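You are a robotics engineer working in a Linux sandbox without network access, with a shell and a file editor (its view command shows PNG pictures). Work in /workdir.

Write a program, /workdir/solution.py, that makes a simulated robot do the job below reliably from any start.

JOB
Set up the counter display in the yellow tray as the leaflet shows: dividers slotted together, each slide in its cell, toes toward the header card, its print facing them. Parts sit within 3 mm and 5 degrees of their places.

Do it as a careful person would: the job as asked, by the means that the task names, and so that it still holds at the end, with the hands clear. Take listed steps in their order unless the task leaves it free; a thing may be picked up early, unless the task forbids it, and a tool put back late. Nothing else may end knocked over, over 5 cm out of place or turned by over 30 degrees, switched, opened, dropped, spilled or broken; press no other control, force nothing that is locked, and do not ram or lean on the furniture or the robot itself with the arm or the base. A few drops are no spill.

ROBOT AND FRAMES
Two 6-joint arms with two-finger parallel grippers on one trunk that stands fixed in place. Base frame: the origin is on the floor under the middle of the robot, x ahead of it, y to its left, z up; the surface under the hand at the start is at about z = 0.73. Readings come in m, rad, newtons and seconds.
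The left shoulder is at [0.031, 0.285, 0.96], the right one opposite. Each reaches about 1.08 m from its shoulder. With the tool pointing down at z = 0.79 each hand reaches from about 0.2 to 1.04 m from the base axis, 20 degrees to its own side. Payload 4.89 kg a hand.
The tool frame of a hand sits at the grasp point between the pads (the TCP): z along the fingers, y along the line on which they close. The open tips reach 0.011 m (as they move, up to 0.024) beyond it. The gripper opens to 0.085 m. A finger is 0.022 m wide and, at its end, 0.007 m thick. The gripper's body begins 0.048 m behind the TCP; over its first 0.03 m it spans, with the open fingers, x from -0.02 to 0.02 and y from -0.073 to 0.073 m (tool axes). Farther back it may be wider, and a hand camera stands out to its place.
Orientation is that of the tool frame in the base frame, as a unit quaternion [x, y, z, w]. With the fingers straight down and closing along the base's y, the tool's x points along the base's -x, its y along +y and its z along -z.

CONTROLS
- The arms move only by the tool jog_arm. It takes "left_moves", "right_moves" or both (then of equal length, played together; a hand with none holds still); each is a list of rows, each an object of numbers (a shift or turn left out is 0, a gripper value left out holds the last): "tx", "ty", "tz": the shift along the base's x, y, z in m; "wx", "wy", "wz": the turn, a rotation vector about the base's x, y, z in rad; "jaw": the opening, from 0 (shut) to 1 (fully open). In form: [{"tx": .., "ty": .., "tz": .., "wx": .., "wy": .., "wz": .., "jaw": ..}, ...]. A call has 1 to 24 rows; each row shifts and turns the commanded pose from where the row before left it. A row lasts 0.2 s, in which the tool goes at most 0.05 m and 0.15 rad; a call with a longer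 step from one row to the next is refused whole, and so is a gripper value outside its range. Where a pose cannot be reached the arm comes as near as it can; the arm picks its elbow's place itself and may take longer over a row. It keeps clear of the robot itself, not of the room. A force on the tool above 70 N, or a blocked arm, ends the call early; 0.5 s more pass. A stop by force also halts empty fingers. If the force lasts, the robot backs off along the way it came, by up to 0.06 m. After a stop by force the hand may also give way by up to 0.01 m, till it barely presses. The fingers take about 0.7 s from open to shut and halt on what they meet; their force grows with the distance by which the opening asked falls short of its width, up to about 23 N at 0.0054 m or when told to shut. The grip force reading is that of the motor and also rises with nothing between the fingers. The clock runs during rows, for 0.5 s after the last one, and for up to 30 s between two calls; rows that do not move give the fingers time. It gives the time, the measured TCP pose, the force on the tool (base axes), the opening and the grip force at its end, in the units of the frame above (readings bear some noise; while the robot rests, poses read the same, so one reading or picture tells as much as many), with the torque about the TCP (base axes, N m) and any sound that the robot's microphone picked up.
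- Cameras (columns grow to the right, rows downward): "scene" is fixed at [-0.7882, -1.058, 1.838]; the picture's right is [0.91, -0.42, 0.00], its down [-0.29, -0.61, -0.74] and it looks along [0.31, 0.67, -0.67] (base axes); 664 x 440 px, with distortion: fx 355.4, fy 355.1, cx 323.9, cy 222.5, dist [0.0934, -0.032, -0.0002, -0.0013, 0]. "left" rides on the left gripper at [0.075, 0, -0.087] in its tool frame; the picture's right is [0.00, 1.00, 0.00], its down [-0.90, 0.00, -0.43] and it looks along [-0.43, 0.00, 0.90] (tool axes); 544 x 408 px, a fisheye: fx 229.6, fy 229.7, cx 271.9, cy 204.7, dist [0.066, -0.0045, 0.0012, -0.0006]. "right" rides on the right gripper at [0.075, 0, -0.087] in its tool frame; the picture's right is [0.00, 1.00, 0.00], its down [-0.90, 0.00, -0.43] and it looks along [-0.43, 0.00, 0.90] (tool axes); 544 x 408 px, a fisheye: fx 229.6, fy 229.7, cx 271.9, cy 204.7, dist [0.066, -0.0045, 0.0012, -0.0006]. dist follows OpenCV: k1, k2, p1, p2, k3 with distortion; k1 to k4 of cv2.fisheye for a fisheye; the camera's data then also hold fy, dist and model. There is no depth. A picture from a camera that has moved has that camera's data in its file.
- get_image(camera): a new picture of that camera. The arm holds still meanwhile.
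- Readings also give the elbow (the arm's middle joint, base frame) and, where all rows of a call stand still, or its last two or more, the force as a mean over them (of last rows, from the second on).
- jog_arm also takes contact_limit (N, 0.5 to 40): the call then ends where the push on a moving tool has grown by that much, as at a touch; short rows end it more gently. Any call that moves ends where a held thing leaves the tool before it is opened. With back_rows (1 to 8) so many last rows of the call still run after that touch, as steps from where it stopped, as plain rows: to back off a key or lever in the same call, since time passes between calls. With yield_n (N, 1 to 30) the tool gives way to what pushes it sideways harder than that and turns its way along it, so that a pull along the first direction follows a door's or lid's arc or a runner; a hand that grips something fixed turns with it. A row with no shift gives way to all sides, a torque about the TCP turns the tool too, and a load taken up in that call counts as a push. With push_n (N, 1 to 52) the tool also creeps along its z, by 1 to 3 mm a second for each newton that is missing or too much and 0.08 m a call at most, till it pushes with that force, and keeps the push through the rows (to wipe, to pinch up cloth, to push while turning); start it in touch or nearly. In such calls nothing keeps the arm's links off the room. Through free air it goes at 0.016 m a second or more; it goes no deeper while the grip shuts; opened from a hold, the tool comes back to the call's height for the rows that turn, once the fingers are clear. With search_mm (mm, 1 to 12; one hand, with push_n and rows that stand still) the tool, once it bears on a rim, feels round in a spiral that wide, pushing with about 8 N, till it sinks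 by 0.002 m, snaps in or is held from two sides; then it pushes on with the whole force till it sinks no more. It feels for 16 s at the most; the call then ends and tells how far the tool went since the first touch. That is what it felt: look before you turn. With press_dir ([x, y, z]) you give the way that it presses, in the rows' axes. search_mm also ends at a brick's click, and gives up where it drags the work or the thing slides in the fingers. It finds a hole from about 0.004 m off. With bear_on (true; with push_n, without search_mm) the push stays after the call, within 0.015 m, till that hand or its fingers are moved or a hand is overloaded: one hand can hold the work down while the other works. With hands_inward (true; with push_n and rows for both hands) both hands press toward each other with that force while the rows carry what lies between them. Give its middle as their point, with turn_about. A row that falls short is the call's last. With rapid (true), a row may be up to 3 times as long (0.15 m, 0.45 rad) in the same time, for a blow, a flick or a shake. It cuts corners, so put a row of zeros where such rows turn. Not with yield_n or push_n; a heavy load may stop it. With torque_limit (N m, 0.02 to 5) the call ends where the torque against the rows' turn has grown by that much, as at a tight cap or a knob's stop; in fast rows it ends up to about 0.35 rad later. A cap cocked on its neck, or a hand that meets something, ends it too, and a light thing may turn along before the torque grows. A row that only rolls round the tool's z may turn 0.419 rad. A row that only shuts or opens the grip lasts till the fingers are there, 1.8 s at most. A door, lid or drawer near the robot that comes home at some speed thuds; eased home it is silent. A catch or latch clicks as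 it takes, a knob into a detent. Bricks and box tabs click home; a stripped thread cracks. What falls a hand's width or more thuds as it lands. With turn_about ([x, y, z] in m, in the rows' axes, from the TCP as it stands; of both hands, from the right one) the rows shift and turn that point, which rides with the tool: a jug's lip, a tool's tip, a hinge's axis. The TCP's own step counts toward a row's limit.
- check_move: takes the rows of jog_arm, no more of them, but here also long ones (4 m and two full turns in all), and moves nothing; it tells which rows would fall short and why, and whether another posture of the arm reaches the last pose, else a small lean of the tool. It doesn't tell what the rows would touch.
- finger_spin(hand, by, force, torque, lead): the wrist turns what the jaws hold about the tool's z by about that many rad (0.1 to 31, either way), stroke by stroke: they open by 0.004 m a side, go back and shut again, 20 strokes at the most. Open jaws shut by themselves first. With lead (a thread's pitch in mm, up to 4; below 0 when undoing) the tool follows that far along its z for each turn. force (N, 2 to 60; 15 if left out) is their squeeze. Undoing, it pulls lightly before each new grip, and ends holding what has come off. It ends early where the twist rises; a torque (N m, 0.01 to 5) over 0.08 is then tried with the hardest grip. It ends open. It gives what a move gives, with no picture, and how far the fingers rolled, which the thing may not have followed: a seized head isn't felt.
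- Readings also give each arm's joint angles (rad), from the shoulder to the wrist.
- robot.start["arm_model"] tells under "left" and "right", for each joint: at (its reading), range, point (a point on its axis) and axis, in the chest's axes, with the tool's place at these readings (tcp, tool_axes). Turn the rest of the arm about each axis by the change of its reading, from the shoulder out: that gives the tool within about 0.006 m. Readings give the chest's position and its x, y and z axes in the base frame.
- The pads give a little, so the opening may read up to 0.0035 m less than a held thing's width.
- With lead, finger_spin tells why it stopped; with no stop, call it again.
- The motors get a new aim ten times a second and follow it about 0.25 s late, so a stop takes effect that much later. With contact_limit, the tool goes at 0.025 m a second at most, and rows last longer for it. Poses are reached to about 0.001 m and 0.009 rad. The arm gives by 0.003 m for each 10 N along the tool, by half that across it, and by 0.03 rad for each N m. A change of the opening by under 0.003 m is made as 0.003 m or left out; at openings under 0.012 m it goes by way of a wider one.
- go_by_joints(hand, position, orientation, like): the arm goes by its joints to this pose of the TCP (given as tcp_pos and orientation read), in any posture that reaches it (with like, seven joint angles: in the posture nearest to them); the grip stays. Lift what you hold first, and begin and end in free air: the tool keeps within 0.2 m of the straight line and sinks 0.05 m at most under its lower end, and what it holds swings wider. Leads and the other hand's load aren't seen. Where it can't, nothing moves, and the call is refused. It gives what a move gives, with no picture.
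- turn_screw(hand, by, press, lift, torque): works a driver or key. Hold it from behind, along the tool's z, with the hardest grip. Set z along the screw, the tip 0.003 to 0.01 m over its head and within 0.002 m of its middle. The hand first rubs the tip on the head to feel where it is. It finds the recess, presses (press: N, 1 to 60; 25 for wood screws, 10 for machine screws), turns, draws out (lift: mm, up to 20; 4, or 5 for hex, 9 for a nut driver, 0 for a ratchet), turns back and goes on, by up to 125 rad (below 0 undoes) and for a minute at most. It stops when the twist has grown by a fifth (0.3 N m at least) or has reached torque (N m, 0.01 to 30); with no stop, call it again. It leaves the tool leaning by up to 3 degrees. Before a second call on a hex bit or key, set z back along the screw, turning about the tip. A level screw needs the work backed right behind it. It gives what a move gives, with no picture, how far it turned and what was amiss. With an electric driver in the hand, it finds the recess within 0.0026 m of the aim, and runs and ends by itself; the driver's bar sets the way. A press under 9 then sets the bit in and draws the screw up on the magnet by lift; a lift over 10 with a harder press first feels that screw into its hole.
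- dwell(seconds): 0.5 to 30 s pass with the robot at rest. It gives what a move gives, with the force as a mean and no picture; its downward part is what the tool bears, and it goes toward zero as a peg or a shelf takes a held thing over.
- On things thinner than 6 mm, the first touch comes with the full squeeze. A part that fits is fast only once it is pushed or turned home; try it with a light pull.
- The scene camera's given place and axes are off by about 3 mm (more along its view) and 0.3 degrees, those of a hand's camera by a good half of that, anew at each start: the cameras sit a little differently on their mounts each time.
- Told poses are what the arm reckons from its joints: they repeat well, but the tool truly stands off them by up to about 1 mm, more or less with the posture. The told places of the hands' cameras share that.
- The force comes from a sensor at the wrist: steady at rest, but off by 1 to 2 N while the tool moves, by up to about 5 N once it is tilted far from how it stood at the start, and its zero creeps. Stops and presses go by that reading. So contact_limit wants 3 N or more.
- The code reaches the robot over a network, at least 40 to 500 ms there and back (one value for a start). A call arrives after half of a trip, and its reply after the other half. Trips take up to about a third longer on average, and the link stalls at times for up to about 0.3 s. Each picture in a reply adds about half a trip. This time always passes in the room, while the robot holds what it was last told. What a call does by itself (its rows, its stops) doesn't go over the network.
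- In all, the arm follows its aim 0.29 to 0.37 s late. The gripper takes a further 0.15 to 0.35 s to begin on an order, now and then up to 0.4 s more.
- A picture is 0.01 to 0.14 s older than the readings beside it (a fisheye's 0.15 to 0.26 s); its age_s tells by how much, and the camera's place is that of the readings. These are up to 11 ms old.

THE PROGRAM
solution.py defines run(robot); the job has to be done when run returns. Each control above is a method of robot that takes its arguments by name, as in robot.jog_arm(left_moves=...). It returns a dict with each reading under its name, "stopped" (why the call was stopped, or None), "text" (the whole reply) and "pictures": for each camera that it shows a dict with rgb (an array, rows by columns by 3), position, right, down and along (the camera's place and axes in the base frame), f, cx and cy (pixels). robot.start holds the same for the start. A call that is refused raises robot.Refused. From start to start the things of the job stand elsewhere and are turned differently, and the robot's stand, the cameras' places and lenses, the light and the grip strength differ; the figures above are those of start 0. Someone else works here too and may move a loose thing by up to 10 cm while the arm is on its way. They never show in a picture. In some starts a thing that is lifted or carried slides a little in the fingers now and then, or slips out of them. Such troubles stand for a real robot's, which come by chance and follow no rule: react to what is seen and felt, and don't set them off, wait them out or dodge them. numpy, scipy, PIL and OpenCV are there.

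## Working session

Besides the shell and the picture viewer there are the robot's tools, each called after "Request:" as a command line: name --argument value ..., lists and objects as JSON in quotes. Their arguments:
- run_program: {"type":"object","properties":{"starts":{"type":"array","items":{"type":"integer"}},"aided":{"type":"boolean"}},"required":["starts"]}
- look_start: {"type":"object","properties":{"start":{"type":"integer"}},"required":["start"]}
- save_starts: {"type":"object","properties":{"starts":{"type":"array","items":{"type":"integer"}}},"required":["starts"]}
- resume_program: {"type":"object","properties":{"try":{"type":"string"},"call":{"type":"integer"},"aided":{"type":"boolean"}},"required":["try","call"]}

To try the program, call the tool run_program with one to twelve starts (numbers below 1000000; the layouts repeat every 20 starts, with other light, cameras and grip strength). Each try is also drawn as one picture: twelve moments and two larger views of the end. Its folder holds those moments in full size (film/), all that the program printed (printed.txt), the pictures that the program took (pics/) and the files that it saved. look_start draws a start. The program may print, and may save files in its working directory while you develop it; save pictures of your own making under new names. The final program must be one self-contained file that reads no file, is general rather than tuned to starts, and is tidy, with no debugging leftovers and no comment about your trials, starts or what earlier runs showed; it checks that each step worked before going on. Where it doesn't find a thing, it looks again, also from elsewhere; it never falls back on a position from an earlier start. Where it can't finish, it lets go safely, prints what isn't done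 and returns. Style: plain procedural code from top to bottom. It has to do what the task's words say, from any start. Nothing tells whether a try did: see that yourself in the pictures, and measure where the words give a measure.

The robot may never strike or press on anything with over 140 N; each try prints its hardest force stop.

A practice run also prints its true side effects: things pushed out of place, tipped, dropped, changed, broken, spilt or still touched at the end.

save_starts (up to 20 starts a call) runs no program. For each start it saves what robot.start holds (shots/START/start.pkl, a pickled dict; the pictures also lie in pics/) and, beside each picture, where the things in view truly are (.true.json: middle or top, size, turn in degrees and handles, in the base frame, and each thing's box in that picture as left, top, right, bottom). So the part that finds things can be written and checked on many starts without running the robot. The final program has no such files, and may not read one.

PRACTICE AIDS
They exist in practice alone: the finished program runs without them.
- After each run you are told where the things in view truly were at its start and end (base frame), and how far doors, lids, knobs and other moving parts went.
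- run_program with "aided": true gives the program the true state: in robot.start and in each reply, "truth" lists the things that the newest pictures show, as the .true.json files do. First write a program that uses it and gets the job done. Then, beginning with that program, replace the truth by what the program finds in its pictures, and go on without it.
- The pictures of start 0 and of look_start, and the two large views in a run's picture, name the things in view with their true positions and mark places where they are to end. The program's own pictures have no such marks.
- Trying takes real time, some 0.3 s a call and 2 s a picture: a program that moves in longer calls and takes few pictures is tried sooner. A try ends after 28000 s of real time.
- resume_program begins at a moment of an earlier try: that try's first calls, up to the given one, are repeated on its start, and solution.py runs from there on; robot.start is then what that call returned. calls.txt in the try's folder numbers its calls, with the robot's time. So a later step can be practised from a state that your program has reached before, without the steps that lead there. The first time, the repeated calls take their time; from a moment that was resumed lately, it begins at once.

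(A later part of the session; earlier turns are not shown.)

```bash
cd /workdir; ls; wc -l src/*; cat mk.sh; ls runs | tail -20
```

```text
bak
dev
mk.sh
pics
runs
shots
solution.py
src
start0
tab.py
  116 src/a_head.py
  198 src/b_vision.py
  214 src/c_cards.py
  112 src/d_slides.py
  154 src/e_arms.py
   85 src/f_tray.py
  438 src/g_cards.py
  245 src/h_slides.py
   88 src/i_run.py
 1650 total
#!/bin/bash
# mk.sh final | mk.sh [extra dev file]
cd /workdir
if [ "$1" = final ]; then cat src/*.py > solution.py; else cat src/*.py dev/hooks.py $1 > solution.py; fi
python3 -c "import ast;ast.parse(open('solution.py').read())"; python3 -m pyflakes solution.py 2>/dev/null | head
023_start303
023_start304
023_start306
023_start307
023_start312
023_start314
023_start315
023_start316
023_start317
024_start317
025_start317
026_start317
027_start305
027_start309
027_start310
027_start312
027_start313
027_start314
027_start318
027_start319
```

```bash
cd /workdir; cat src/a_head.py src/e_arms.py src/f_tray.py
```

```text
"""Set up the counter display: four dividers, eight slides and the header card, in the leaflet's order."""
from itertools import product
from types import SimpleNamespace

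import cv2
import numpy as np
from scipy.ndimage import label
from scipy.optimize import least_squares
from scipy.spatial.transform import Rotation

# Lengths are in m and angles in degrees. A pose is a 4 x 4 matrix in the base frame.
TABLE = 0.73
X, Y, Z = np.eye(3)
CAMERA = np.array([0.075, 0.0, -0.087])     # a hand's camera in its tool frame
JAW_SPAN = 0.085
SIDE = {"left": 1, "right": -1}
OTHER = {"left": "right", "right": "left"}
TRIES = 8
SPARE = 0.010                               # stretch that an arm keeps in hand

# Tray frame: on the table under the tray's middle, x toward the header slot.
TRAY_X, TRAY_Y = 0.1535, 0.1395
WALL, LINER = 0.003, 0.004
FLOOR, RIM, BACK_RIM = 0.004, 0.040, 0.052
CROSS_X, SLOT_X = -0.002, 0.1485
CELL_X, CELL_Y = 0.146, 0.067               # pitch of the cells

# Card frames: in the middle of the lower edge, x along the card. The header's print faces -y.
CARD, SLOT = 0.003, 0.004
DIVIDER_HIGH, HEADER_HIGH = 0.034, 0.135
LENGTH = {"cross": 0.272, "long": 0.296, "header": 0.270}
HIGH = {"cross": DIVIDER_HIGH, "long": DIVIDER_HIGH, "header": HEADER_HIGH}
NOTCHES = {"cross": (-CELL_Y, 0, CELL_Y), "long": (0,), "header": ()}      # x of the slots cut into each card
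NOTCH_Z = {"cross": 0.024, "long": 0.009, "header": 0.0}

# Stand frame: on the table under the stand's middle, x along its cards, y toward the header.
STAND_X, STAND_Y, STAND_BASE, STAND_RAIL = 0.105, 0.096, 0.008, 0.022
STAND_END = ((STAND_X, STAND_RAIL), (0.110, STAND_BASE), (0.110, 0.0))     # x and z of its end's corners
STAND_SLOTS, HEADER_SLOT = (-0.076, -0.038, 0.0, 0.038), 0.076

# Slide frame: under the middle of the sole, x toward the toes.
STRAP, STRAP_LONG = 0.0135, 0.0476          # x of the strap's middle, and its length
SLIDE_OPEN, SLIDE_SHUT = 0.066, 0.031
CARRY = 0.062                               # height of a carried slide above its place
# For each colour: its hues, and the mix of red, green and blue that sets it off from grey and yellow.
HUES = {"blue": (190, 230), "pink": (315, 355), "orange": (15, 38), "green": (95, 150)}
TINT = {"blue": (-1, 0, 1), "pink": (1, -1.5, 0.5), "orange": (1.3, -1.4, 0.1), "green": (-0.8, 1.1, -0.3)}
# The pen strokes (mm; right, down, right, down ...) of the word on a slide's heel.
WORDS = {"left": ((-9.4, -2.7, -9.4, 2.7, -6.0, 2.7), (-0.9, -2.7, -4.1, -2.7, -4.1, 2.7, -0.9, 2.7), (-4.1, 0, -1.1, 0),
                  (4.6, -2.7, 1.4, -2.7, 1.4, 2.7), (1.4, 0, 4.4, 0), (5.8, -2.7, 10.2, -2.7), (8.0, -2.7, 8.0, 2.7)),
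         "right": ((-10.1, 1.9, -10.1, -2.4, -8.2, -2.4, -7.6, -1.3, -8.3, -0.2, -10.1, -0.2), (-8.5, -0.2, -7.3, 1.9),
                   (-5.6, -2.4, -5.6, 1.9), (-0.6, -2.2, -2.6, -2.4, -3.8, -1.1, -3.8, 0.8, -2.6, 1.9, -0.6, 1.7, -0.6, 0),
                   (1.3, -2.4, 1.3, 1.9), (1.3, -0.3, 4.4, -0.3), (4.4, -2.4, 4.4, 1.9), (6.1, -2.4, 10.0, -2.4),
                   (8.1, -2.4, 8.1, 1.9))}
YELLOW, BROWN, WHITE, LIGHT, ANY = (0.5, 0.5, -1), (1, 0, -1), (0, 0, 1), (0.5, 0.5, 0), (0, 0, 0)


class Trouble(Exception):
    """A step that could not be done."""


# ---------------------------------------------------------------- poses

def pose(at=(0, 0, 0), yaw=0.0, pitch=0.0, roll=0.0):
    matrix = np.eye(4)
    matrix[:3, :3] = Rotation.from_euler("ZYX", [yaw, pitch, roll], degrees=True).as_matrix()
    matrix[:3, 3] = at
    return matrix


HEADER_PLACE = pose((SLOT_X, 0, FLOOR), -90)        # in the tray's frame
PASSING = pose((0.55, 0.05, TABLE + 0.28), 45)      # a card passes between the hands along this frame's x


def step_pose(step):
    """The pose given by a shift and a rotation vector (rad)."""
    matrix = np.eye(4)
    matrix[:3, :3] = Rotation.from_rotvec(step[3:]).as_matrix()
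    matrix[:3, 3] = step[:3]
    return matrix


def tool(at, yaw=0.0, lean=0.0):
    """A tool pose: fingers down, closing along y, camera toward -x; lean brings the wrist toward -x."""
    return pose(at, yaw) @ pose(pitch=180 - lean)


def shifted(frame, by):
    return pose(by) @ frame


def inverse(frame):
    return np.linalg.inv(frame)


def placed(frame, points):
    return np.asarray(points, float) @ frame[:3, :3].T + frame[:3, 3]


def yaw_of(frame):
    return np.degrees(np.arctan2(frame[1, 0], frame[0, 0]))


def tilt_of(frame):
    return np.degrees(np.arccos(np.clip(frame[2, 2], -1, 1)))


def gap(one, other):
    """Distance and angle between two poses."""
    turn = Rotation.from_matrix(one[:3, :3].T @ other[:3, :3]).magnitude()
    return np.linalg.norm(one[:3, 3] - other[:3, 3]), np.degrees(turn)


def wrapped(angle):
    return (angle + 180) % 360 - 180



# ---------------------------------------------------------------- moving and looking
# The work's state w holds the robot, its newest readings and what has been found.

def note(w, reply):
    """Takes in the readings. A thing that has left the fingers lies a little way back along their path."""
    for hand in SIDE:
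        before, held_before = w.at.get(hand), w.holds[hand]
        w.at[hand] = pose(reply[hand + "_tcp_pos"])
        w.at[hand][:3, :3] = Rotation.from_quat(reply[hand + "_orientation"]).as_matrix()
        w.width[hand] = reply[hand + "_grip_width"]
        w.holds[hand] = w.width[hand] > 0.001 and reply[hand + "_finger_force"] > 2
        if held_before and hand == w.hand:
            back = (before - w.at[hand])[:3, 3] * (not w.holds[hand])
            w.spot = shifted(w.at[hand], back * 0.05 / max(np.linalg.norm(back), 0.05)) @ inverse(w.grip)


def jog(w, hand, steps, opening=None, **options):
    """Plays steps (shift and rotation vector) and lets the arm settle. Tells why it stopped early, if it did."""
    rows = [dict(zip(("tx", "ty", "tz", "wx", "wy", "wz"), map(float, step))) for step in steps]
    rows += [{"tz": 0.0} for _ in range(2)]
    if opening is not None:
        rows[0]["jaw"] = float(opening / JAW_SPAN)
    for first in range(0, len(rows), 24):
        reply = w.robot.jog_arm(**{hand + "_moves": rows[first:first + 24]}, **options)
        note(w, reply)
        if reply["stopped"]:
            return reply["stopped"]
    return None


def heading(frame):
    """The yaw of a tool pose."""
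    return np.degrees(np.arctan2(-frame[0, 1], frame[1, 1]))


def between(start, end, part):
    """A tool pose part of the way to another; the yaw never passes the wrist's dead end at 180 degrees."""
    spin = heading(end) - heading(start) if min(tilt_of(start), tilt_of(end)) > 110 else 0
    rest = Rotation.from_matrix((pose(yaw=-spin) @ end @ inverse(start))[:3, :3]).as_rotvec()
    frame = pose(yaw=spin * part) @ step_pose(np.r_[0, 0, 0, rest * part]) @ start
    frame[:3, 3] = start[:3, 3] + part * (end[:3, 3] - start[:3, 3])
    return frame


def steps_to(start, end, pace):
    """Even steps between two tool poses."""
    turn = np.radians(2 * gap(start, between(start, end, 0.5))[1])
    count = int(max(gap(start, end)[0] / pace, turn / min(0.13, pace * 5))) + 1
    frames = [between(start, end, part) for part in np.linspace(0, 1, count + 1)]
    return [np.r_[after[:3, 3] - before[:3, 3], Rotation.from_matrix((after @ inverse(before))[:3, :3]).as_rotvec()]
            for before, after in zip(frames, frames[1:])]


def move(w, hand, *targets, pace=0.04, opening=None, **options):
    """Moves the tool through these poses; it is a trouble if it does not get there."""
    route = [w.at[hand], *targets]
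    steps = [step for start, end in zip(route, route[1:]) for step in steps_to(start, end, pace)]
    stopped = jog(w, hand, steps, opening, **options)
    distance, angle = gap(w.at[hand], targets[-1])
    if stopped or distance > 0.005 or angle > 2:
        raise Trouble(f"the {hand} hand did not get to its place ({stopped or 'out of reach'})")


def feel(w, hand, target, force=4, pace=0.004):
    """Moves the tool gently toward a pose until it touches. Gives the distance that is left."""
    jog(w, hand, steps_to(w.at[hand], target, pace), contact_limit=force)
    return gap(w.at[hand], target)[0]


def set_jaws(w, hand, opening):
    jog(w, hand, [np.zeros(6)], opening)


def grasp(w, hand, opening, widths):
    """Shuts the fingers to this opening, and checks that they hold something within these widths."""
    before = w.width[hand]
    for _ in range(2):
        stopped = jog(w, hand, [np.zeros(6)], opening)
        if not stopped and w.holds[hand] and widths[0] < w.width[hand] < widths[1]:
            return
    set_jaws(w, hand, before)
    raise Trouble(f"the {hand} fingers did not get hold")


def load_on(w, hand):
    """The weight that the wrist reads at rest."""
    return -w.robot.dwell(seconds=0.5)[hand + "_contact_force"][2]


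def let_go(w, hand, opening, lift=0.04):
    set_jaws(w, hand, opening)
    move(w, hand, shifted(w.at[hand], lift * Z), pace=0.02)


def slack(hand, target):
    """How much farther the arm could stretch than it must for this tool pose."""
    wrist = target[:3, 3] - 0.242 * target[:3, 2] - (0.06, 0.42 * SIDE[hand], 0.96)
    azimuth = np.arctan2(wrist[1], wrist[0]) + SIDE[hand] * np.arcsin(0.127 / max(np.hypot(*wrist[:2]), 0.2))
    ahead = np.array([np.cos(azimuth), np.sin(azimuth), 0])
    link = np.cross(target[:3, 2], np.cross(Z, ahead))
    joint = wrist - 0.1 * link / np.linalg.norm(link)
    return 0.817 - np.hypot(joint @ ahead, joint[2])


def within_reach(hand, target):
    """The pose itself, or one nearer to the arm if it is too far away."""
    toward = np.array([0.06 - target[0, 3], 0.42 * SIDE[hand] - target[1, 3], 0])
    while slack(hand, target) < SPARE:
        target = shifted(target, 0.005 * toward / np.linalg.norm(toward))
    return target


def raised(frame, height):
    return shifted(frame, max(0, height - frame[2, 3]) * Z)


def travel(w, hand, target, height=TABLE + 0.19, **options):
    """Goes up to this height, across, and down to the target."""
    start, end = raised(w.at[hand], height), raised(target, height)
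    parts = np.linspace(0, 1, 2 + int(abs(heading(end) - heading(start)) / 30))
    clear = [raised(w.at[hand], min(height, w.at[hand][2, 3] + 0.06))]
    move(w, hand, *clear, *[within_reach(hand, between(start, end, part)) for part in parts], target, **options)


def park(w, hand):
    place = tool((0.45, 0.45 * SIDE[hand], TABLE + 0.27))
    if gap(w.at[hand], place)[0] > 0.01:
        travel(w, hand, place)


def camera_at(at, yaw=0.0, lean=0.0):
    """The tool pose that puts the hand's camera at this point."""
    return tool(at, yaw, lean) @ pose(-CAMERA)


def look(w, hand):
    return make_view(w.robot.get_image(camera=hand)["pictures"][hand], w.mount[hand])


def look_from(w, hand, target, height=TABLE + 0.19):
    travel(w, hand, within_reach(hand, target), height, opening=None if w.holds[hand] else JAW_SPAN)
    return look(w, hand)


def facing(frame):
    """The frame, turned half round if need be so that its x points away from the robot."""
    return frame if frame[0, 0] >= 0 else frame @ pose(yaw=180)


def camera_over(frame, at, yaw=0.0, lean=0.0):
    """As camera_at, but relative to a thing's frame as the robot faces it."""
    return facing(frame) @ camera_at(at, yaw, lean)


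# ---------------------------------------------------------------- finding and shifting the tray

def find_tray(w, hand):
    for x, y in ((0.6, 0.05), (0.7, 0.12), (0.55, -0.05)):
        tray = search_tray(look_from(w, hand, camera_at((x, y, TABLE + 0.4))))
        if tray is not None:
            w.tray = tray
            return
    raise Trouble("the tray was not found")


def see_tray(w, view):
    tray, share = fit_tray(view, w.tray)
    if share < 0.33:
        raise Trouble("the tray is not where it was")
    w.tray = tray


def look_at_tray(w):
    """Measures the tray from above with the left camera, and gives the picture."""
    park(w, "right")
    view = look_from(w, "left", camera_over(w.tray, (0, 0, 0.33), 0, -20))
    see_tray(w, view)
    return view


def calibrate(w, hand):
    """Finds how this hand's camera sits on its mount."""
    park(w, OTHER[hand])
    if w.tray is None:
        find_tray(w, hand)
    places = (((-0.03, 0, 0.30), 0, -10), ((0, -0.03, 0.29), 90, -10),
              ((-0.22, 0, 0.22), 0, 25), ((0, 0.03, 0.29), -90, -10))
    views = [look_from(w, hand, camera_over(w.tray, *place)) for place in places]
    mount, tray, share = fit_mount(views, w.tray)
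    if share < 0.65:
        raise Trouble("the pictures of the tray do not agree")
    w.mount[hand], w.tray = mount, tray


def shift_tray(w, distance):
    """Slides the tray toward the robot by its near wall, or away by its left one. Held so, it does not judder."""
    hold = tool((-0.03, TRAY_Y - 0.0035, RIM + 0.008))
    if distance < 0:
        hold = tool((0.0045 - TRAY_X, -CELL_Y / 2, RIM + 0.008), 90)
    look_at_tray(w)
    front = facing(w.tray)
    travel(w, "left", front @ shifted(hold, 0.04 * Z), pace=0.03, opening=0.024)
    if feel(w, "left", front @ hold) > 0.004:
        raise Trouble("the fingers met something beside the tray's wall")
    grasp(w, "left", 0, (0.002, 0.015))
    short = feel(w, "left", shifted(w.at["left"], distance * front[:3, 0]), 12)
    moved = distance - np.sign(distance) * short
    w.tray, w.offset = shifted(w.tray, moved * front[:3, 0]), w.offset + moved
    let_go(w, "left", 0.022)
    look_at_tray(w)
    if short > 0.01:
        raise Trouble("the tray did not slide all the way")


def all_in_reach(tray):
    header = tray @ HEADER_PLACE
    cells = [tray @ cell_of(colour, foot) for colour in HUES for foot in SIDE]
    return header_grip([header]) is not None and slide_grip(cells) is not None


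def draw_tray_near(w):
    """Draws the tray toward the robot if an arm would not reach all its places."""
    for _ in range(3):
        toward = -facing(w.tray)[:3, 0]
        pulls = [pull for pull in np.arange(0, 0.22, 0.003)
                 if all_in_reach(shifted(w.tray, (pull - 0.006) * toward))]
        if not pulls:
            break
        if pulls[0] == 0:
            return
        shift_tray(w, -pulls[0] - 0.006)
    raise Trouble("the tray is out of reach")


def put_tray_back(w):
    if w.offset < -0.02:
        shift_tray(w, -w.offset)
```

```bash
cd /workdir; cat src/g_cards.py
```

```text
# ---------------------------------------------------------------- taking the cards

def find_stand(w):
    park(w, "right")
    for x, y, yaw in ((0.03, 0.2, 90), (-0.1, 0.3, 0), (0.1, 0.25, 90), (0.05, 0.35, 90), (-0.1, 0.42, 0)):
        view = look_from(w, "left", camera_over(w.tray, (x, y, 0.33), yaw, -5))
        stand = search_stand(view, w.slots)
        if stand is not None:
            w.stand = stand
            return view
    raise Trouble("the card stand was not found")


def see_stand(w, view):
    stand, share = fit_pose([view], w.stand, stand_model(w.slots), flat(0.004, 1.5))
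    if share < 0.55:
        raise Trouble("the card stand is not where it was")
    w.stand = stand


def header_grip(places):
    """The most upright grip on the header card with which the left arm reaches these places well, or None."""
    grips = [tool((-along, 0, HEADER_HIGH - 0.003), lean=lean)
             for along, lean in ((0, 0), (0, 15), (0, 30), (0.04, 30))]
    spare = [min(slack("left", shifted(place @ grip, 0.06 * Z)) for place in places) for grip in grips]
    return grips[np.argmax(np.minimum(spare, 2 * SPARE))] if max(spare) > SPARE else None


def top_grip(kind, place):
    """The tool's pose in a card's frame for setting it into this place."""
    if kind != "header":
        return tool((0 if kind == "cross" else -0.022, 0, DIVIDER_HIGH + 0.005))
    grip = header_grip([place])
    if grip is None:
        raise Trouble("the header card's slot is out of reach")
    return grip


def take_from_stand(w, kind, place):
    view = find_stand(w)
    forward = inverse(w.stand) @ facing(w.stand)
    slot, grip, opening = HEADER_SLOT, top_grip(kind, place), 0.016
    if kind == "header":
        grip, opening = header_grip([w.stand @ in_stand(slot) @ forward, place @ forward]), 0.035
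        if grip is None:
            raise Trouble("the header card is out of reach")
    elif kind == "cross":
        slot = max(w.slots, key=lambda slot: notch_depth(view, w.stand @ in_stand(slot)))
    else:
        slot = w.slots[0]
    if slot == STAND_SLOTS[-1]:
        grip = tool((0.008 - LENGTH[kind] / 2, 0, DIVIDER_HIGH + 0.008), lean=28)

    def target(lift):
        return shifted(w.stand @ in_stand(slot) @ forward @ grip, lift * Z)

    travel(w, "left", within_reach("left", raised(target(0.05), TABLE + 0.19)), opening=opening)
    see_stand(w, look(w, "left"))
    move(w, "left", target(0.04), pace=0.025)
    see_stand(w, look(w, "left"))
    move(w, "left", target(0.03), pace=0.01)
    empty = load_on(w, "left")
    if feel(w, "left", target(0)) > 0.004:
        raise Trouble("the fingers met something above the card")
    grasp(w, "left", 0, (0, 2 * CARD))
    w.card, w.hand, w.grip = kind, "left", forward @ grip
    w.slots = [other for other in w.slots if other != slot]
    lift_card(w, empty, CARD)


def lift_card(w, empty, width):
    """Raises the card until it is clear of the tray, and of the header card if that stands in its way.
    If the load or the fingers' opening shows that more than the card comes along, it is let down again."""
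    taken = w.at["left"]
    corners = [(side * LENGTH[w.card] / 2, 0, z) for side in (1, -1) for z in (0, HIGH[w.card])]
    lowest = placed(taken @ inverse(w.grip), corners)[:, 2].min()
    clear = TABLE + (0.16 if w.card != "header" and w.stand[0, 0] < 0 else 0.068)
    stopped = jog(w, "left", steps_to(taken, shifted(taken, max(0.03, clear - lowest) * Z), 0.008))
    if not w.holds["left"]:
        raise Trouble("the card slipped out of the fingers")
    if stopped or load_on(w, "left") > empty + 1.6 or w.width["left"] > width + 0.0015:
        feel(w, "left", taken)
        let_go(w, "left", w.width["left"] + 0.012)
        raise Trouble("something else came up with the card")


def held(w, card):
    """The tool pose that brings the held card to this pose."""
    if not w.holds[w.hand]:
        raise Trouble("the card slipped out of the fingers")
    return card @ w.grip


def watch_from(w, spot, yaw):
    """Brings the right camera to where it sees a card over this spot, looking along this yaw of the tray."""
    post = pose((*spot[:2], TABLE), yaw_of(facing(w.tray)) + yaw) @ camera_at((-0.28, 0, 0.22), lean=38)
    travel(w, "right", post, opening=JAW_SPAN)


def watch_place(w, place):
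    spot = (w.tray @ place)[:3, 3]
    if w.card == "long":
        watch_from(w, spot, 100)
    elif spot[0] < w.tray[0, 3] - 0.1:
        watch_from(w, spot, 125)
    else:
        watch_from(w, spot, np.degrees(np.arccos(min(1, (spot[0] - 0.29) / 0.28))))


def see_card(w):
    """Finds how the card lies in the left fingers. Gives the tray's pose in the same picture."""
    view = look(w, "right")
    tray, share = fit_tray(view, w.tray)
    if share < 0.3:
        raise Trouble("the tray is not where it was")
    fingers, model = tray @ inverse(w.tray) @ w.at["left"], card_model(w.card)

    def fitted(slip, pivot):
        def card_at(values):
            return fingers @ pose(values[:3] + slip * X, pitch=values[3] + pivot) @ inverse(w.grip)

        card = card_at(fit(lambda values: [(view, card_at(values), model)], [0.005, 0.0003, 0.005, 4], (8, 4, 2, 2)))
        return card, agreement(view, card, model)

    card, share = fitted(0, 0)
    if share < 0.75:
        card, share = best_of(fitted(slip, pivot) for slip in (-0.012, 0, 0.012) for pivot in range(-24, 25, 6))
    if share < 0.55:
        raise Trouble("the card was not seen in the fingers")
    w.grip = inverse(right_way_up([view], w.card, card)) @ fingers
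    return tray


# ---------------------------------------------------------------- picking up a fallen card

def other_cards(w):
    """The kinds and poses of the cards that stand in the tray or in the stand."""
    cards = [(kind, w.tray @ place) for kind, place in w.cards]
    cards += [("long", w.stand @ in_stand(slot)) for slot in w.slots]
    return cards + [("header", w.stand @ in_stand(HEADER_SLOT))] * (w.card != "header")


def find_fallen_card(w):
    """Looks for the card from a row of places across it, since a wall may hide it from one side."""
    others = [card for _, card in other_cards(w)]
    posts = ((-0.2, 0.24, 15), (-0.1, 0.28, 0), (0, 0.3, -15), (0.1, 0.3, -30), (0.2, 0.3, -40))
    for turn in (0, 50, -50):
        near = pose((*w.spot[:2, 3], TABLE), yaw_of(w.spot) + turn)
        across = pose(near[:3, 3], (yaw_of(near) + 135) % 180 - 45)
        views = [look_from(w, "left", across @ camera_at((x, 0, z), lean=lean)) for x, z, lean in posts]
        card, share = best_of(search_card(views[first:first + 3], w.card, near, others) for first in range(3))
        if share > 0.6:
            return right_way_up(views, w.card, card)
    raise Trouble("the fallen card was not found")


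def obstacles(w):
    """Boxes round all that stands near a fallen card; each is a frame, half its length and width, and its top."""
    boxes = [(w.tray, (2, 2, 0)), (w.tray, (TRAY_X, TRAY_Y, 0.047 if w.done else FLOOR)),
             (w.stand, (0.11, STAND_Y, STAND_BASE))]
    for side in (1, -1):
        boxes += [(w.tray @ pose(side * 0.148 * X), (0.0055, TRAY_Y, BACK_RIM if side > 0 else RIM)),
                  (w.tray @ pose(side * 0.136 * Y), (TRAY_X, 0.0035, RIM)),
                  (w.stand @ pose(side * 0.095 * X), (0.01, STAND_Y, STAND_RAIL))]
    return boxes + [(card, (LENGTH[kind] / 2, HIGH[kind] / 12, HIGH[kind])) for kind, card in other_cards(w)]


def room_for_hand(boxes, target, opening, shut):
    """How near a hand comes to each of these boxes, on its way to this pose and while it shuts there."""
    def outline(half):
        corners = [(0.011, half, 0.021), (0.011, half + 0.007, 0.021), (0.011, half + 0.014, 0.009),
                   (0.011, half + 0.014, -0.016), (0.014, half + 0.031, -0.024), (0.02, 0.066, -0.07),
                   (0.04, 0.066, -0.1)]
        profile = np.concatenate([np.linspace(a, b, 6) for a, b in zip(corners, corners[1:])])
        return np.concatenate([profile * (x, y, 1) for x in (-1, 0, 1) for y in (-1, 1)]
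                              + [CAMERA + 0.022 * np.array(list(product((-1, 0, 1), repeat=3)))])

    points = [outline(opening / 2) - back * Z for back in (0, 0.02, 0.04)]
    points = placed(target, np.concatenate(points + [outline(shut / 2), outline((opening + shut) / 4)]))
    local = np.array([placed(inverse(frame), points) for frame, _ in boxes])
    local[..., :2] = np.abs(local[..., :2])
    return (local - np.array([size for _, size in boxes])[:, None]).max(axis=2).min(axis=1)


def best_approach(w, options):
    """Of these options (tool pose, opening, opening when shut, dislike, ...), the best that has room and has not
    failed yet; or None."""
    boxes, choices = obstacles(w), []
    for option in options:
        target, opening, shut, dislike = option[:4]
        if (tilt_of(target) > 118 and abs(heading(target)) < 140 and slack("left", shifted(target, 0.1 * Z)) > SPARE
                and not any(np.all(np.less(gap(target, missed), (0.015, 10))) for missed in w.missed)):
            room = room_for_hand(boxes, target, opening, shut)
            if room.min() > 0:
                choices.append((dislike + (180 - tilt_of(target)) / 2 + 8000 * np.sum(0.004 - room[room < 0.004]), option))
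    return min(choices, key=lambda choice: choice[0], default=(0, None))[1]


def card_grips(kind, card):
    """Ways to take a card, by its faces or across its edges; each ends with the grip that results once the
    fingers have turned the card square to them. An upright card may stand in a slot, and must not be turned."""
    end = LENGTH[kind] / 2 - 0.015
    spots = [*product((-0.1, -0.033, 0.033, 0.1), (-28, 0, 28)), (-end, 28), (-end, 0), (end, 0), (end, -28)]
    for (along, lean), yaw, side in product(spots, (0, 180), (1, -1)):
        middle = pose((along, 0, HIGH[kind] / 2))
        hand = pose(pitch=-lean) @ tool((0, 0, 0), yaw)
        dislike = 100 * abs(along) + abs(lean) / 4
        for askew, deep in product(range(-45, 46, 15) if abs(card[2, 2]) < 0.96 else [0], (0.01, 0.004)):
            rim = middle @ pose(roll=90 - 90 * side) @ pose((HIGH[kind] / 2 - deep) * Z)
            before, after = (rim @ pose(roll=roll) @ hand @ pose(-0.014 * Z) for roll in (askew, 0))
            yield (card @ before, 0.018 + abs(askew) * 0.0003, CARD,
                   dislike + abs(askew) + 10 * (side < 0) + 20 * (deep < 0.01), after)
        if kind != "header":
            pinch = middle @ pose(roll=90 * side) @ hand @ pose(-0.021 * Z)
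            yield card @ pinch, DIVIDER_HIGH + 0.011, DIVIDER_HIGH, dislike + 20, pinch


def reach_for_card(w, target, opening, beyond):
    """Brings the left fingers to this pose, and gently a little beyond. Gives the load on the empty hand."""
    w.missed.append(target)
    ready = target @ pose(-0.035 * Z)
    travel(w, "left", within_reach("left", raised(ready, TABLE + 0.19)), opening=opening)
    move(w, "left", ready, pace=0.005, contact_limit=4)
    empty = load_on(w, "left")
    if feel(w, "left", target @ pose(beyond * Z), 3, 0.002) > 0.004 + 2 * beyond:
        raise Trouble("the fingers met something beside the card")
    return empty


def take_fallen_card(w, target, opening, shut, grip):
    empty = reach_for_card(w, target, opening, 0.003 * (shut > CARD))
    grasp(w, "left", 0, (shut - 0.005, shut + 0.003 if shut > CARD else opening - 0.004))
    w.hand, w.grip = "left", grip
    lift_card(w, empty, shut)
    w.missed = []


def draw_card_out(w, card):
    """Sets the fingertips on a card that leaves no room for a grip, and draws it into the open."""
    middle = card @ pose(HIGH[w.card] / 2 * Z)
    level = facing(pose(middle[:3, 3], yaw_of(card)))
    way, inward = -0.065 * level[:3, 0], (w.tray - middle)[:3, 3] * (1, 1, 0)
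    if np.linalg.norm(inward) < TRAY_Y and middle[2, 3] < TABLE + 0.025:
        way = 0.04 * np.sign(inward @ level[:3, 1]) * level[:3, 1]
    options = []
    for along, up, roll, yaw, lean in product((-0.13, -0.07, 0, 0.07, 0.13), (-0.008, 0, 0.008), (-25, 0, 25),
                                              (-90, 0, 90), (0, 25)):
        spot = placed(middle, (along, 0, up if abs(card[2, 2]) < 0.96 else np.sign(card[2, 2]) * HIGH[w.card] / 2))
        target = pose(spot + 0.002 * Z, yaw_of(level), -lean, roll) @ tool((0, 0, 0), yaw) @ pose(-0.021 * Z)
        options.append((target, 0, 0, 1000 * abs(up) + 50 * abs(along)))
    touch = best_approach(w, options)
    if touch is None:
        w.missed = []
        raise Trouble("the card lies so that it cannot be taken")
    reach_for_card(w, touch[0], 0, 0.006)
    jog(w, "left", steps_to(w.at["left"], shifted(w.at["left"], way), 0.004), push_n=4, press_dir=[0, 0, -1])
    move(w, "left", w.at["left"] @ pose(-0.04 * Z), pace=0.01)
    w.spot, w.missed = shifted(card, way), []


def fallen_home(w, card, place):
    if tilt_of(card) > 5 or gap(card, w.tray @ place)[0] > 0.012:
        return False
    park(w, "left")
    watch_place(w, place)
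    view = look(w, "right")
    park(w, "right")
    return seated(view, w.card, fit_tray(view, w.tray)[0] @ place)


def retake_card(w, place):
    """Takes up the card that has left the fingers, unless it has fallen home."""
    for _ in range(3):
        card, top = find_fallen_card(w), pose(DIVIDER_HIGH * Z)
        if w.card != "header" and tilt_of(card) < 22:       # it stands in a slot, so it is upright under its upper edge
            card = card @ top @ pose(roll=-np.degrees(np.arcsin(card[2, 1]))) @ inverse(top)
        w.spot = card
        if fallen_home(w, card, place):
            return
        choice = best_approach(w, card_grips(w.card, card))
        if choice is not None:
            return take_fallen_card(w, *choice[:3], choice[4])
        draw_card_out(w, card)
    raise Trouble("the card could not be freed")


def presenting(w, middle, yaw):
    """The left tool's pose, from above and with this heading, that holds the card level with its middle here."""
    grip = pose(-HIGH[w.card] / 2 * Z) @ w.grip
    level = pose(roll=-np.degrees(np.arctan2(grip[1, 2], -grip[2, 2]))) @ grip
    return pose(middle, yaw - heading(level)) @ level


def pass_to_right(w):
    """The right hand takes the card by its near end, with the fingers along it."""
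    half, middle = LENGTH[w.card] / 2, pose(HIGH[w.card] / 2 * Z)
    over_tray = w.tray[:3, 3] + (0.068 + HIGH[w.card] / 2) * Z
    move(w, "left", shifted(w.at["left"], (over_tray - (w.spot @ middle)[:3, 3]) * (1, 1, 0)), pace=0.03)
    move(w, "left", presenting(w, over_tray, yaw_of(facing(w.tray))), pace=0.02)
    watch_from(w, over_tray, 100)
    see_card(w)
    park(w, "right")
    centre, yaw = placed(PASSING, half * X), yaw_of(PASSING)
    turn = 0 if presenting(w, (0, 0, 0), 0)[0, 3] > -0.04 else -180
    route = [presenting(w, centre, swing) for swing in np.linspace(0, yaw + turn, 5)]
    move(w, "left", *route, PASSING @ pose(roll=20) @ inverse(PASSING) @ route[-1], pace=0.03)
    card = w.spot @ middle
    end = card @ pose(yaw=0 if card[:3, 0] @ PASSING[:3, 0] > 0 else 180) @ tool((0.002 - half, 0, 0), lean=90)
    move(w, "right", PASSING @ tool(-0.06 * X, lean=90), end @ pose(-0.06 * Z), opening=0.03)
    if not w.holds["left"] or feel(w, "right", end) > 0.004:
        raise Trouble("the right fingers missed the card's end")
    grasp(w, "right", 0, (0, 2 * CARD))
    w.hand, w.grip = "right", inverse(w.spot) @ w.at["right"]
    set_jaws(w, "left", w.width["left"] + 0.026)
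    move(w, "left", w.at["left"] @ pose(-0.07 * Z), pace=0.02)


def pass_to_left(w, place):
    """The right hand rolls the card upright, and the left one takes it by its upper edge."""
    backward = w.grip[0, 3] > 0
    card = PASSING @ pose((LENGTH[w.card] / 2, 0, -HIGH[w.card] / 2), 180 * backward)
    move(w, "right", held(w, card), pace=0.02)
    grip = pose(yaw=180 * (backward and w.card != "header")) @ top_grip(w.card, place)
    travel(w, "left", shifted(w.spot @ grip, 0.05 * Z), max(w.at["left"][2, 3], TABLE + 0.4), opening=0.03)
    if not w.holds["right"] or feel(w, "left", w.spot @ grip) > 0.004:
        raise Trouble("the left fingers missed the card")
    grasp(w, "left", 0, (0, 2 * CARD))
    w.hand, w.grip = "left", grip
    set_jaws(w, "right", 0.03)
    move(w, "right", w.at["right"] @ pose(-0.07 * Z), pace=0.02)
    park(w, "right")


# ---------------------------------------------------------------- setting the cards

def holding(w, place):
    return held(w, w.tray @ place)


def move_card(w, *places, **options):
    move(w, "left", *[holding(w, place) for place in places], **options)


def line_up(w, place):
    """Brings the held card to a place, and corrects it until both its ends are true."""
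    ends = np.outer((0.14, -0.14), X)
    for _ in range(4):
        move_card(w, place, pace=0.005, contact_limit=5)
        if np.abs(placed(w.at["left"] @ inverse(w.grip), ends) - placed(w.tray @ place, ends))[:, :2].max() < 0.0005:
            break


def ease_down(w, depth, way):
    """Lowers the held card by this depth. Where it catches, it is worked to and fro along this way."""
    start = w.at["left"]
    for aside in (0, 0, 0.0015, -0.0015, 0.003, -0.003):
        if aside:
            move(w, "left", shifted(w.at["left"], 0.001 * Z + way * (aside - way @ (w.at["left"] - start)[:3, 3])))
        if feel(w, "left", shifted(w.at["left"], (start[2, 3] - depth - w.at["left"][2, 3]) * Z), 4, 0.002) < 0.002:
            return
        if not w.holds["left"]:
            break
    raise Trouble("the card did not enter its slot")


def lower_cross(w, place):
    """Enters the slot at the lower end of the tilted card, then swings the other end into its own."""
    def end_at(along, lift, pitch):
        half = LENGTH["cross"] / 2
        return place @ pose((half + along, 0, lift), pitch=pitch) @ pose(-half * X)

    line_up(w, end_at(-0.0015, 0.042, 4))
    ease_down(w, 0.018, w.tray[:3, 0])
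    move_card(w, end_at(0.0005, 0.024, 4), end_at(0.0015, 0.024, 0), pace=0.002)
    ease_down(w, 0.013, w.tray[:3, 0])


def lower_long(w, place):
    """Enters the slots with the card a little toward the back, where there is room, then slides it to the front."""
    line_up(w, shifted(place, (0.0015, 0, 0.042)))
    ease_down(w, 0.021, w.tray[:3, 1])
    move(w, "left", shifted(w.at["left"], -0.003 * w.tray[:3, 0]), pace=0.0005)
    ease_down(w, 0.01, w.tray[:3, 0])


def lower_header(w, place):
    """Lays the card's foot against the high back wall, which guides it into the slot."""
    line_up(w, shifted(place, (-0.006, 0, 0.042)))
    move(w, "left", shifted(w.at["left"], 0.0085 * w.tray[:3, 0]), pace=0.002)
    ease_down(w, 0.016, w.tray[:3, 1])
    if feel(w, "left", holding(w, shifted(place, (0.0005, 0, 0.002))), 5) > 0.004:
        raise Trouble("the header card stuck on its way down")


def as_held(w, place):
    """The place, turned half round for a divider if that suits the left hand; None if the grip is unfit for it."""
    places = [place] if w.card == "header" else [place, place @ pose(yaw=180)]
    place = min(places, key=lambda way: abs(wrapped(heading(holding(w, way)) + 45)))
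    target = holding(w, shifted(place, 0.058 * Z))
    return place if w.hand == "left" and tilt_of(target) > 140 and slack("left", target) > 0 else None


def insert_card(w, place):
    """Sets the held card into its place while the right camera watches, and checks that it is home."""
    above = shifted(place, (-0.007, 0, 0.058) if w.card == "header" else (0, 0, 0.052))
    move(w, "left", shifted(w.at["left"], (w.tray - w.spot)[:3, 3] * (1, 1, 0)), pace=0.03)
    move_card(w, pose((0, 0, FLOOR + 0.064), yaw_of(place)), shifted(above, 0.006 * Z), pace=0.03)
    see_tray(w, look(w, "left"))
    watch_place(w, place)
    tray = see_card(w)
    if as_held(w, place) is None:
        raise Trouble("the card is held askew")
    move_card(w, above, pace=0.01)
    {"cross": lower_cross, "long": lower_long, "header": lower_header}[w.card](w, place)
    let_go(w, "left", 0.03 if w.card == "header" else 0.014, 0.05)
    view = look(w, "right")
    if not seated(view, w.card, (tray if w.card == "header" else fit_tray(view, tray)[0]) @ place):
        raise Trouble("the card is not seated")


def set_card(w, kind, place):
    if w.card is None:
        take_from_stand(w, kind, w.tray @ place)
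    elif not w.holds[w.hand]:
        retake_card(w, place)
    if w.holds[w.hand]:
        if as_held(w, place) is None:
            if w.hand == "left":
                pass_to_right(w)
            pass_to_left(w, w.tray @ place)
        if as_held(w, place) is None:
            raise Trouble("the card's place is out of reach")
        insert_card(w, as_held(w, place))
    w.cards.append((kind, place))
    w.card = None
    park(w, "right")
```

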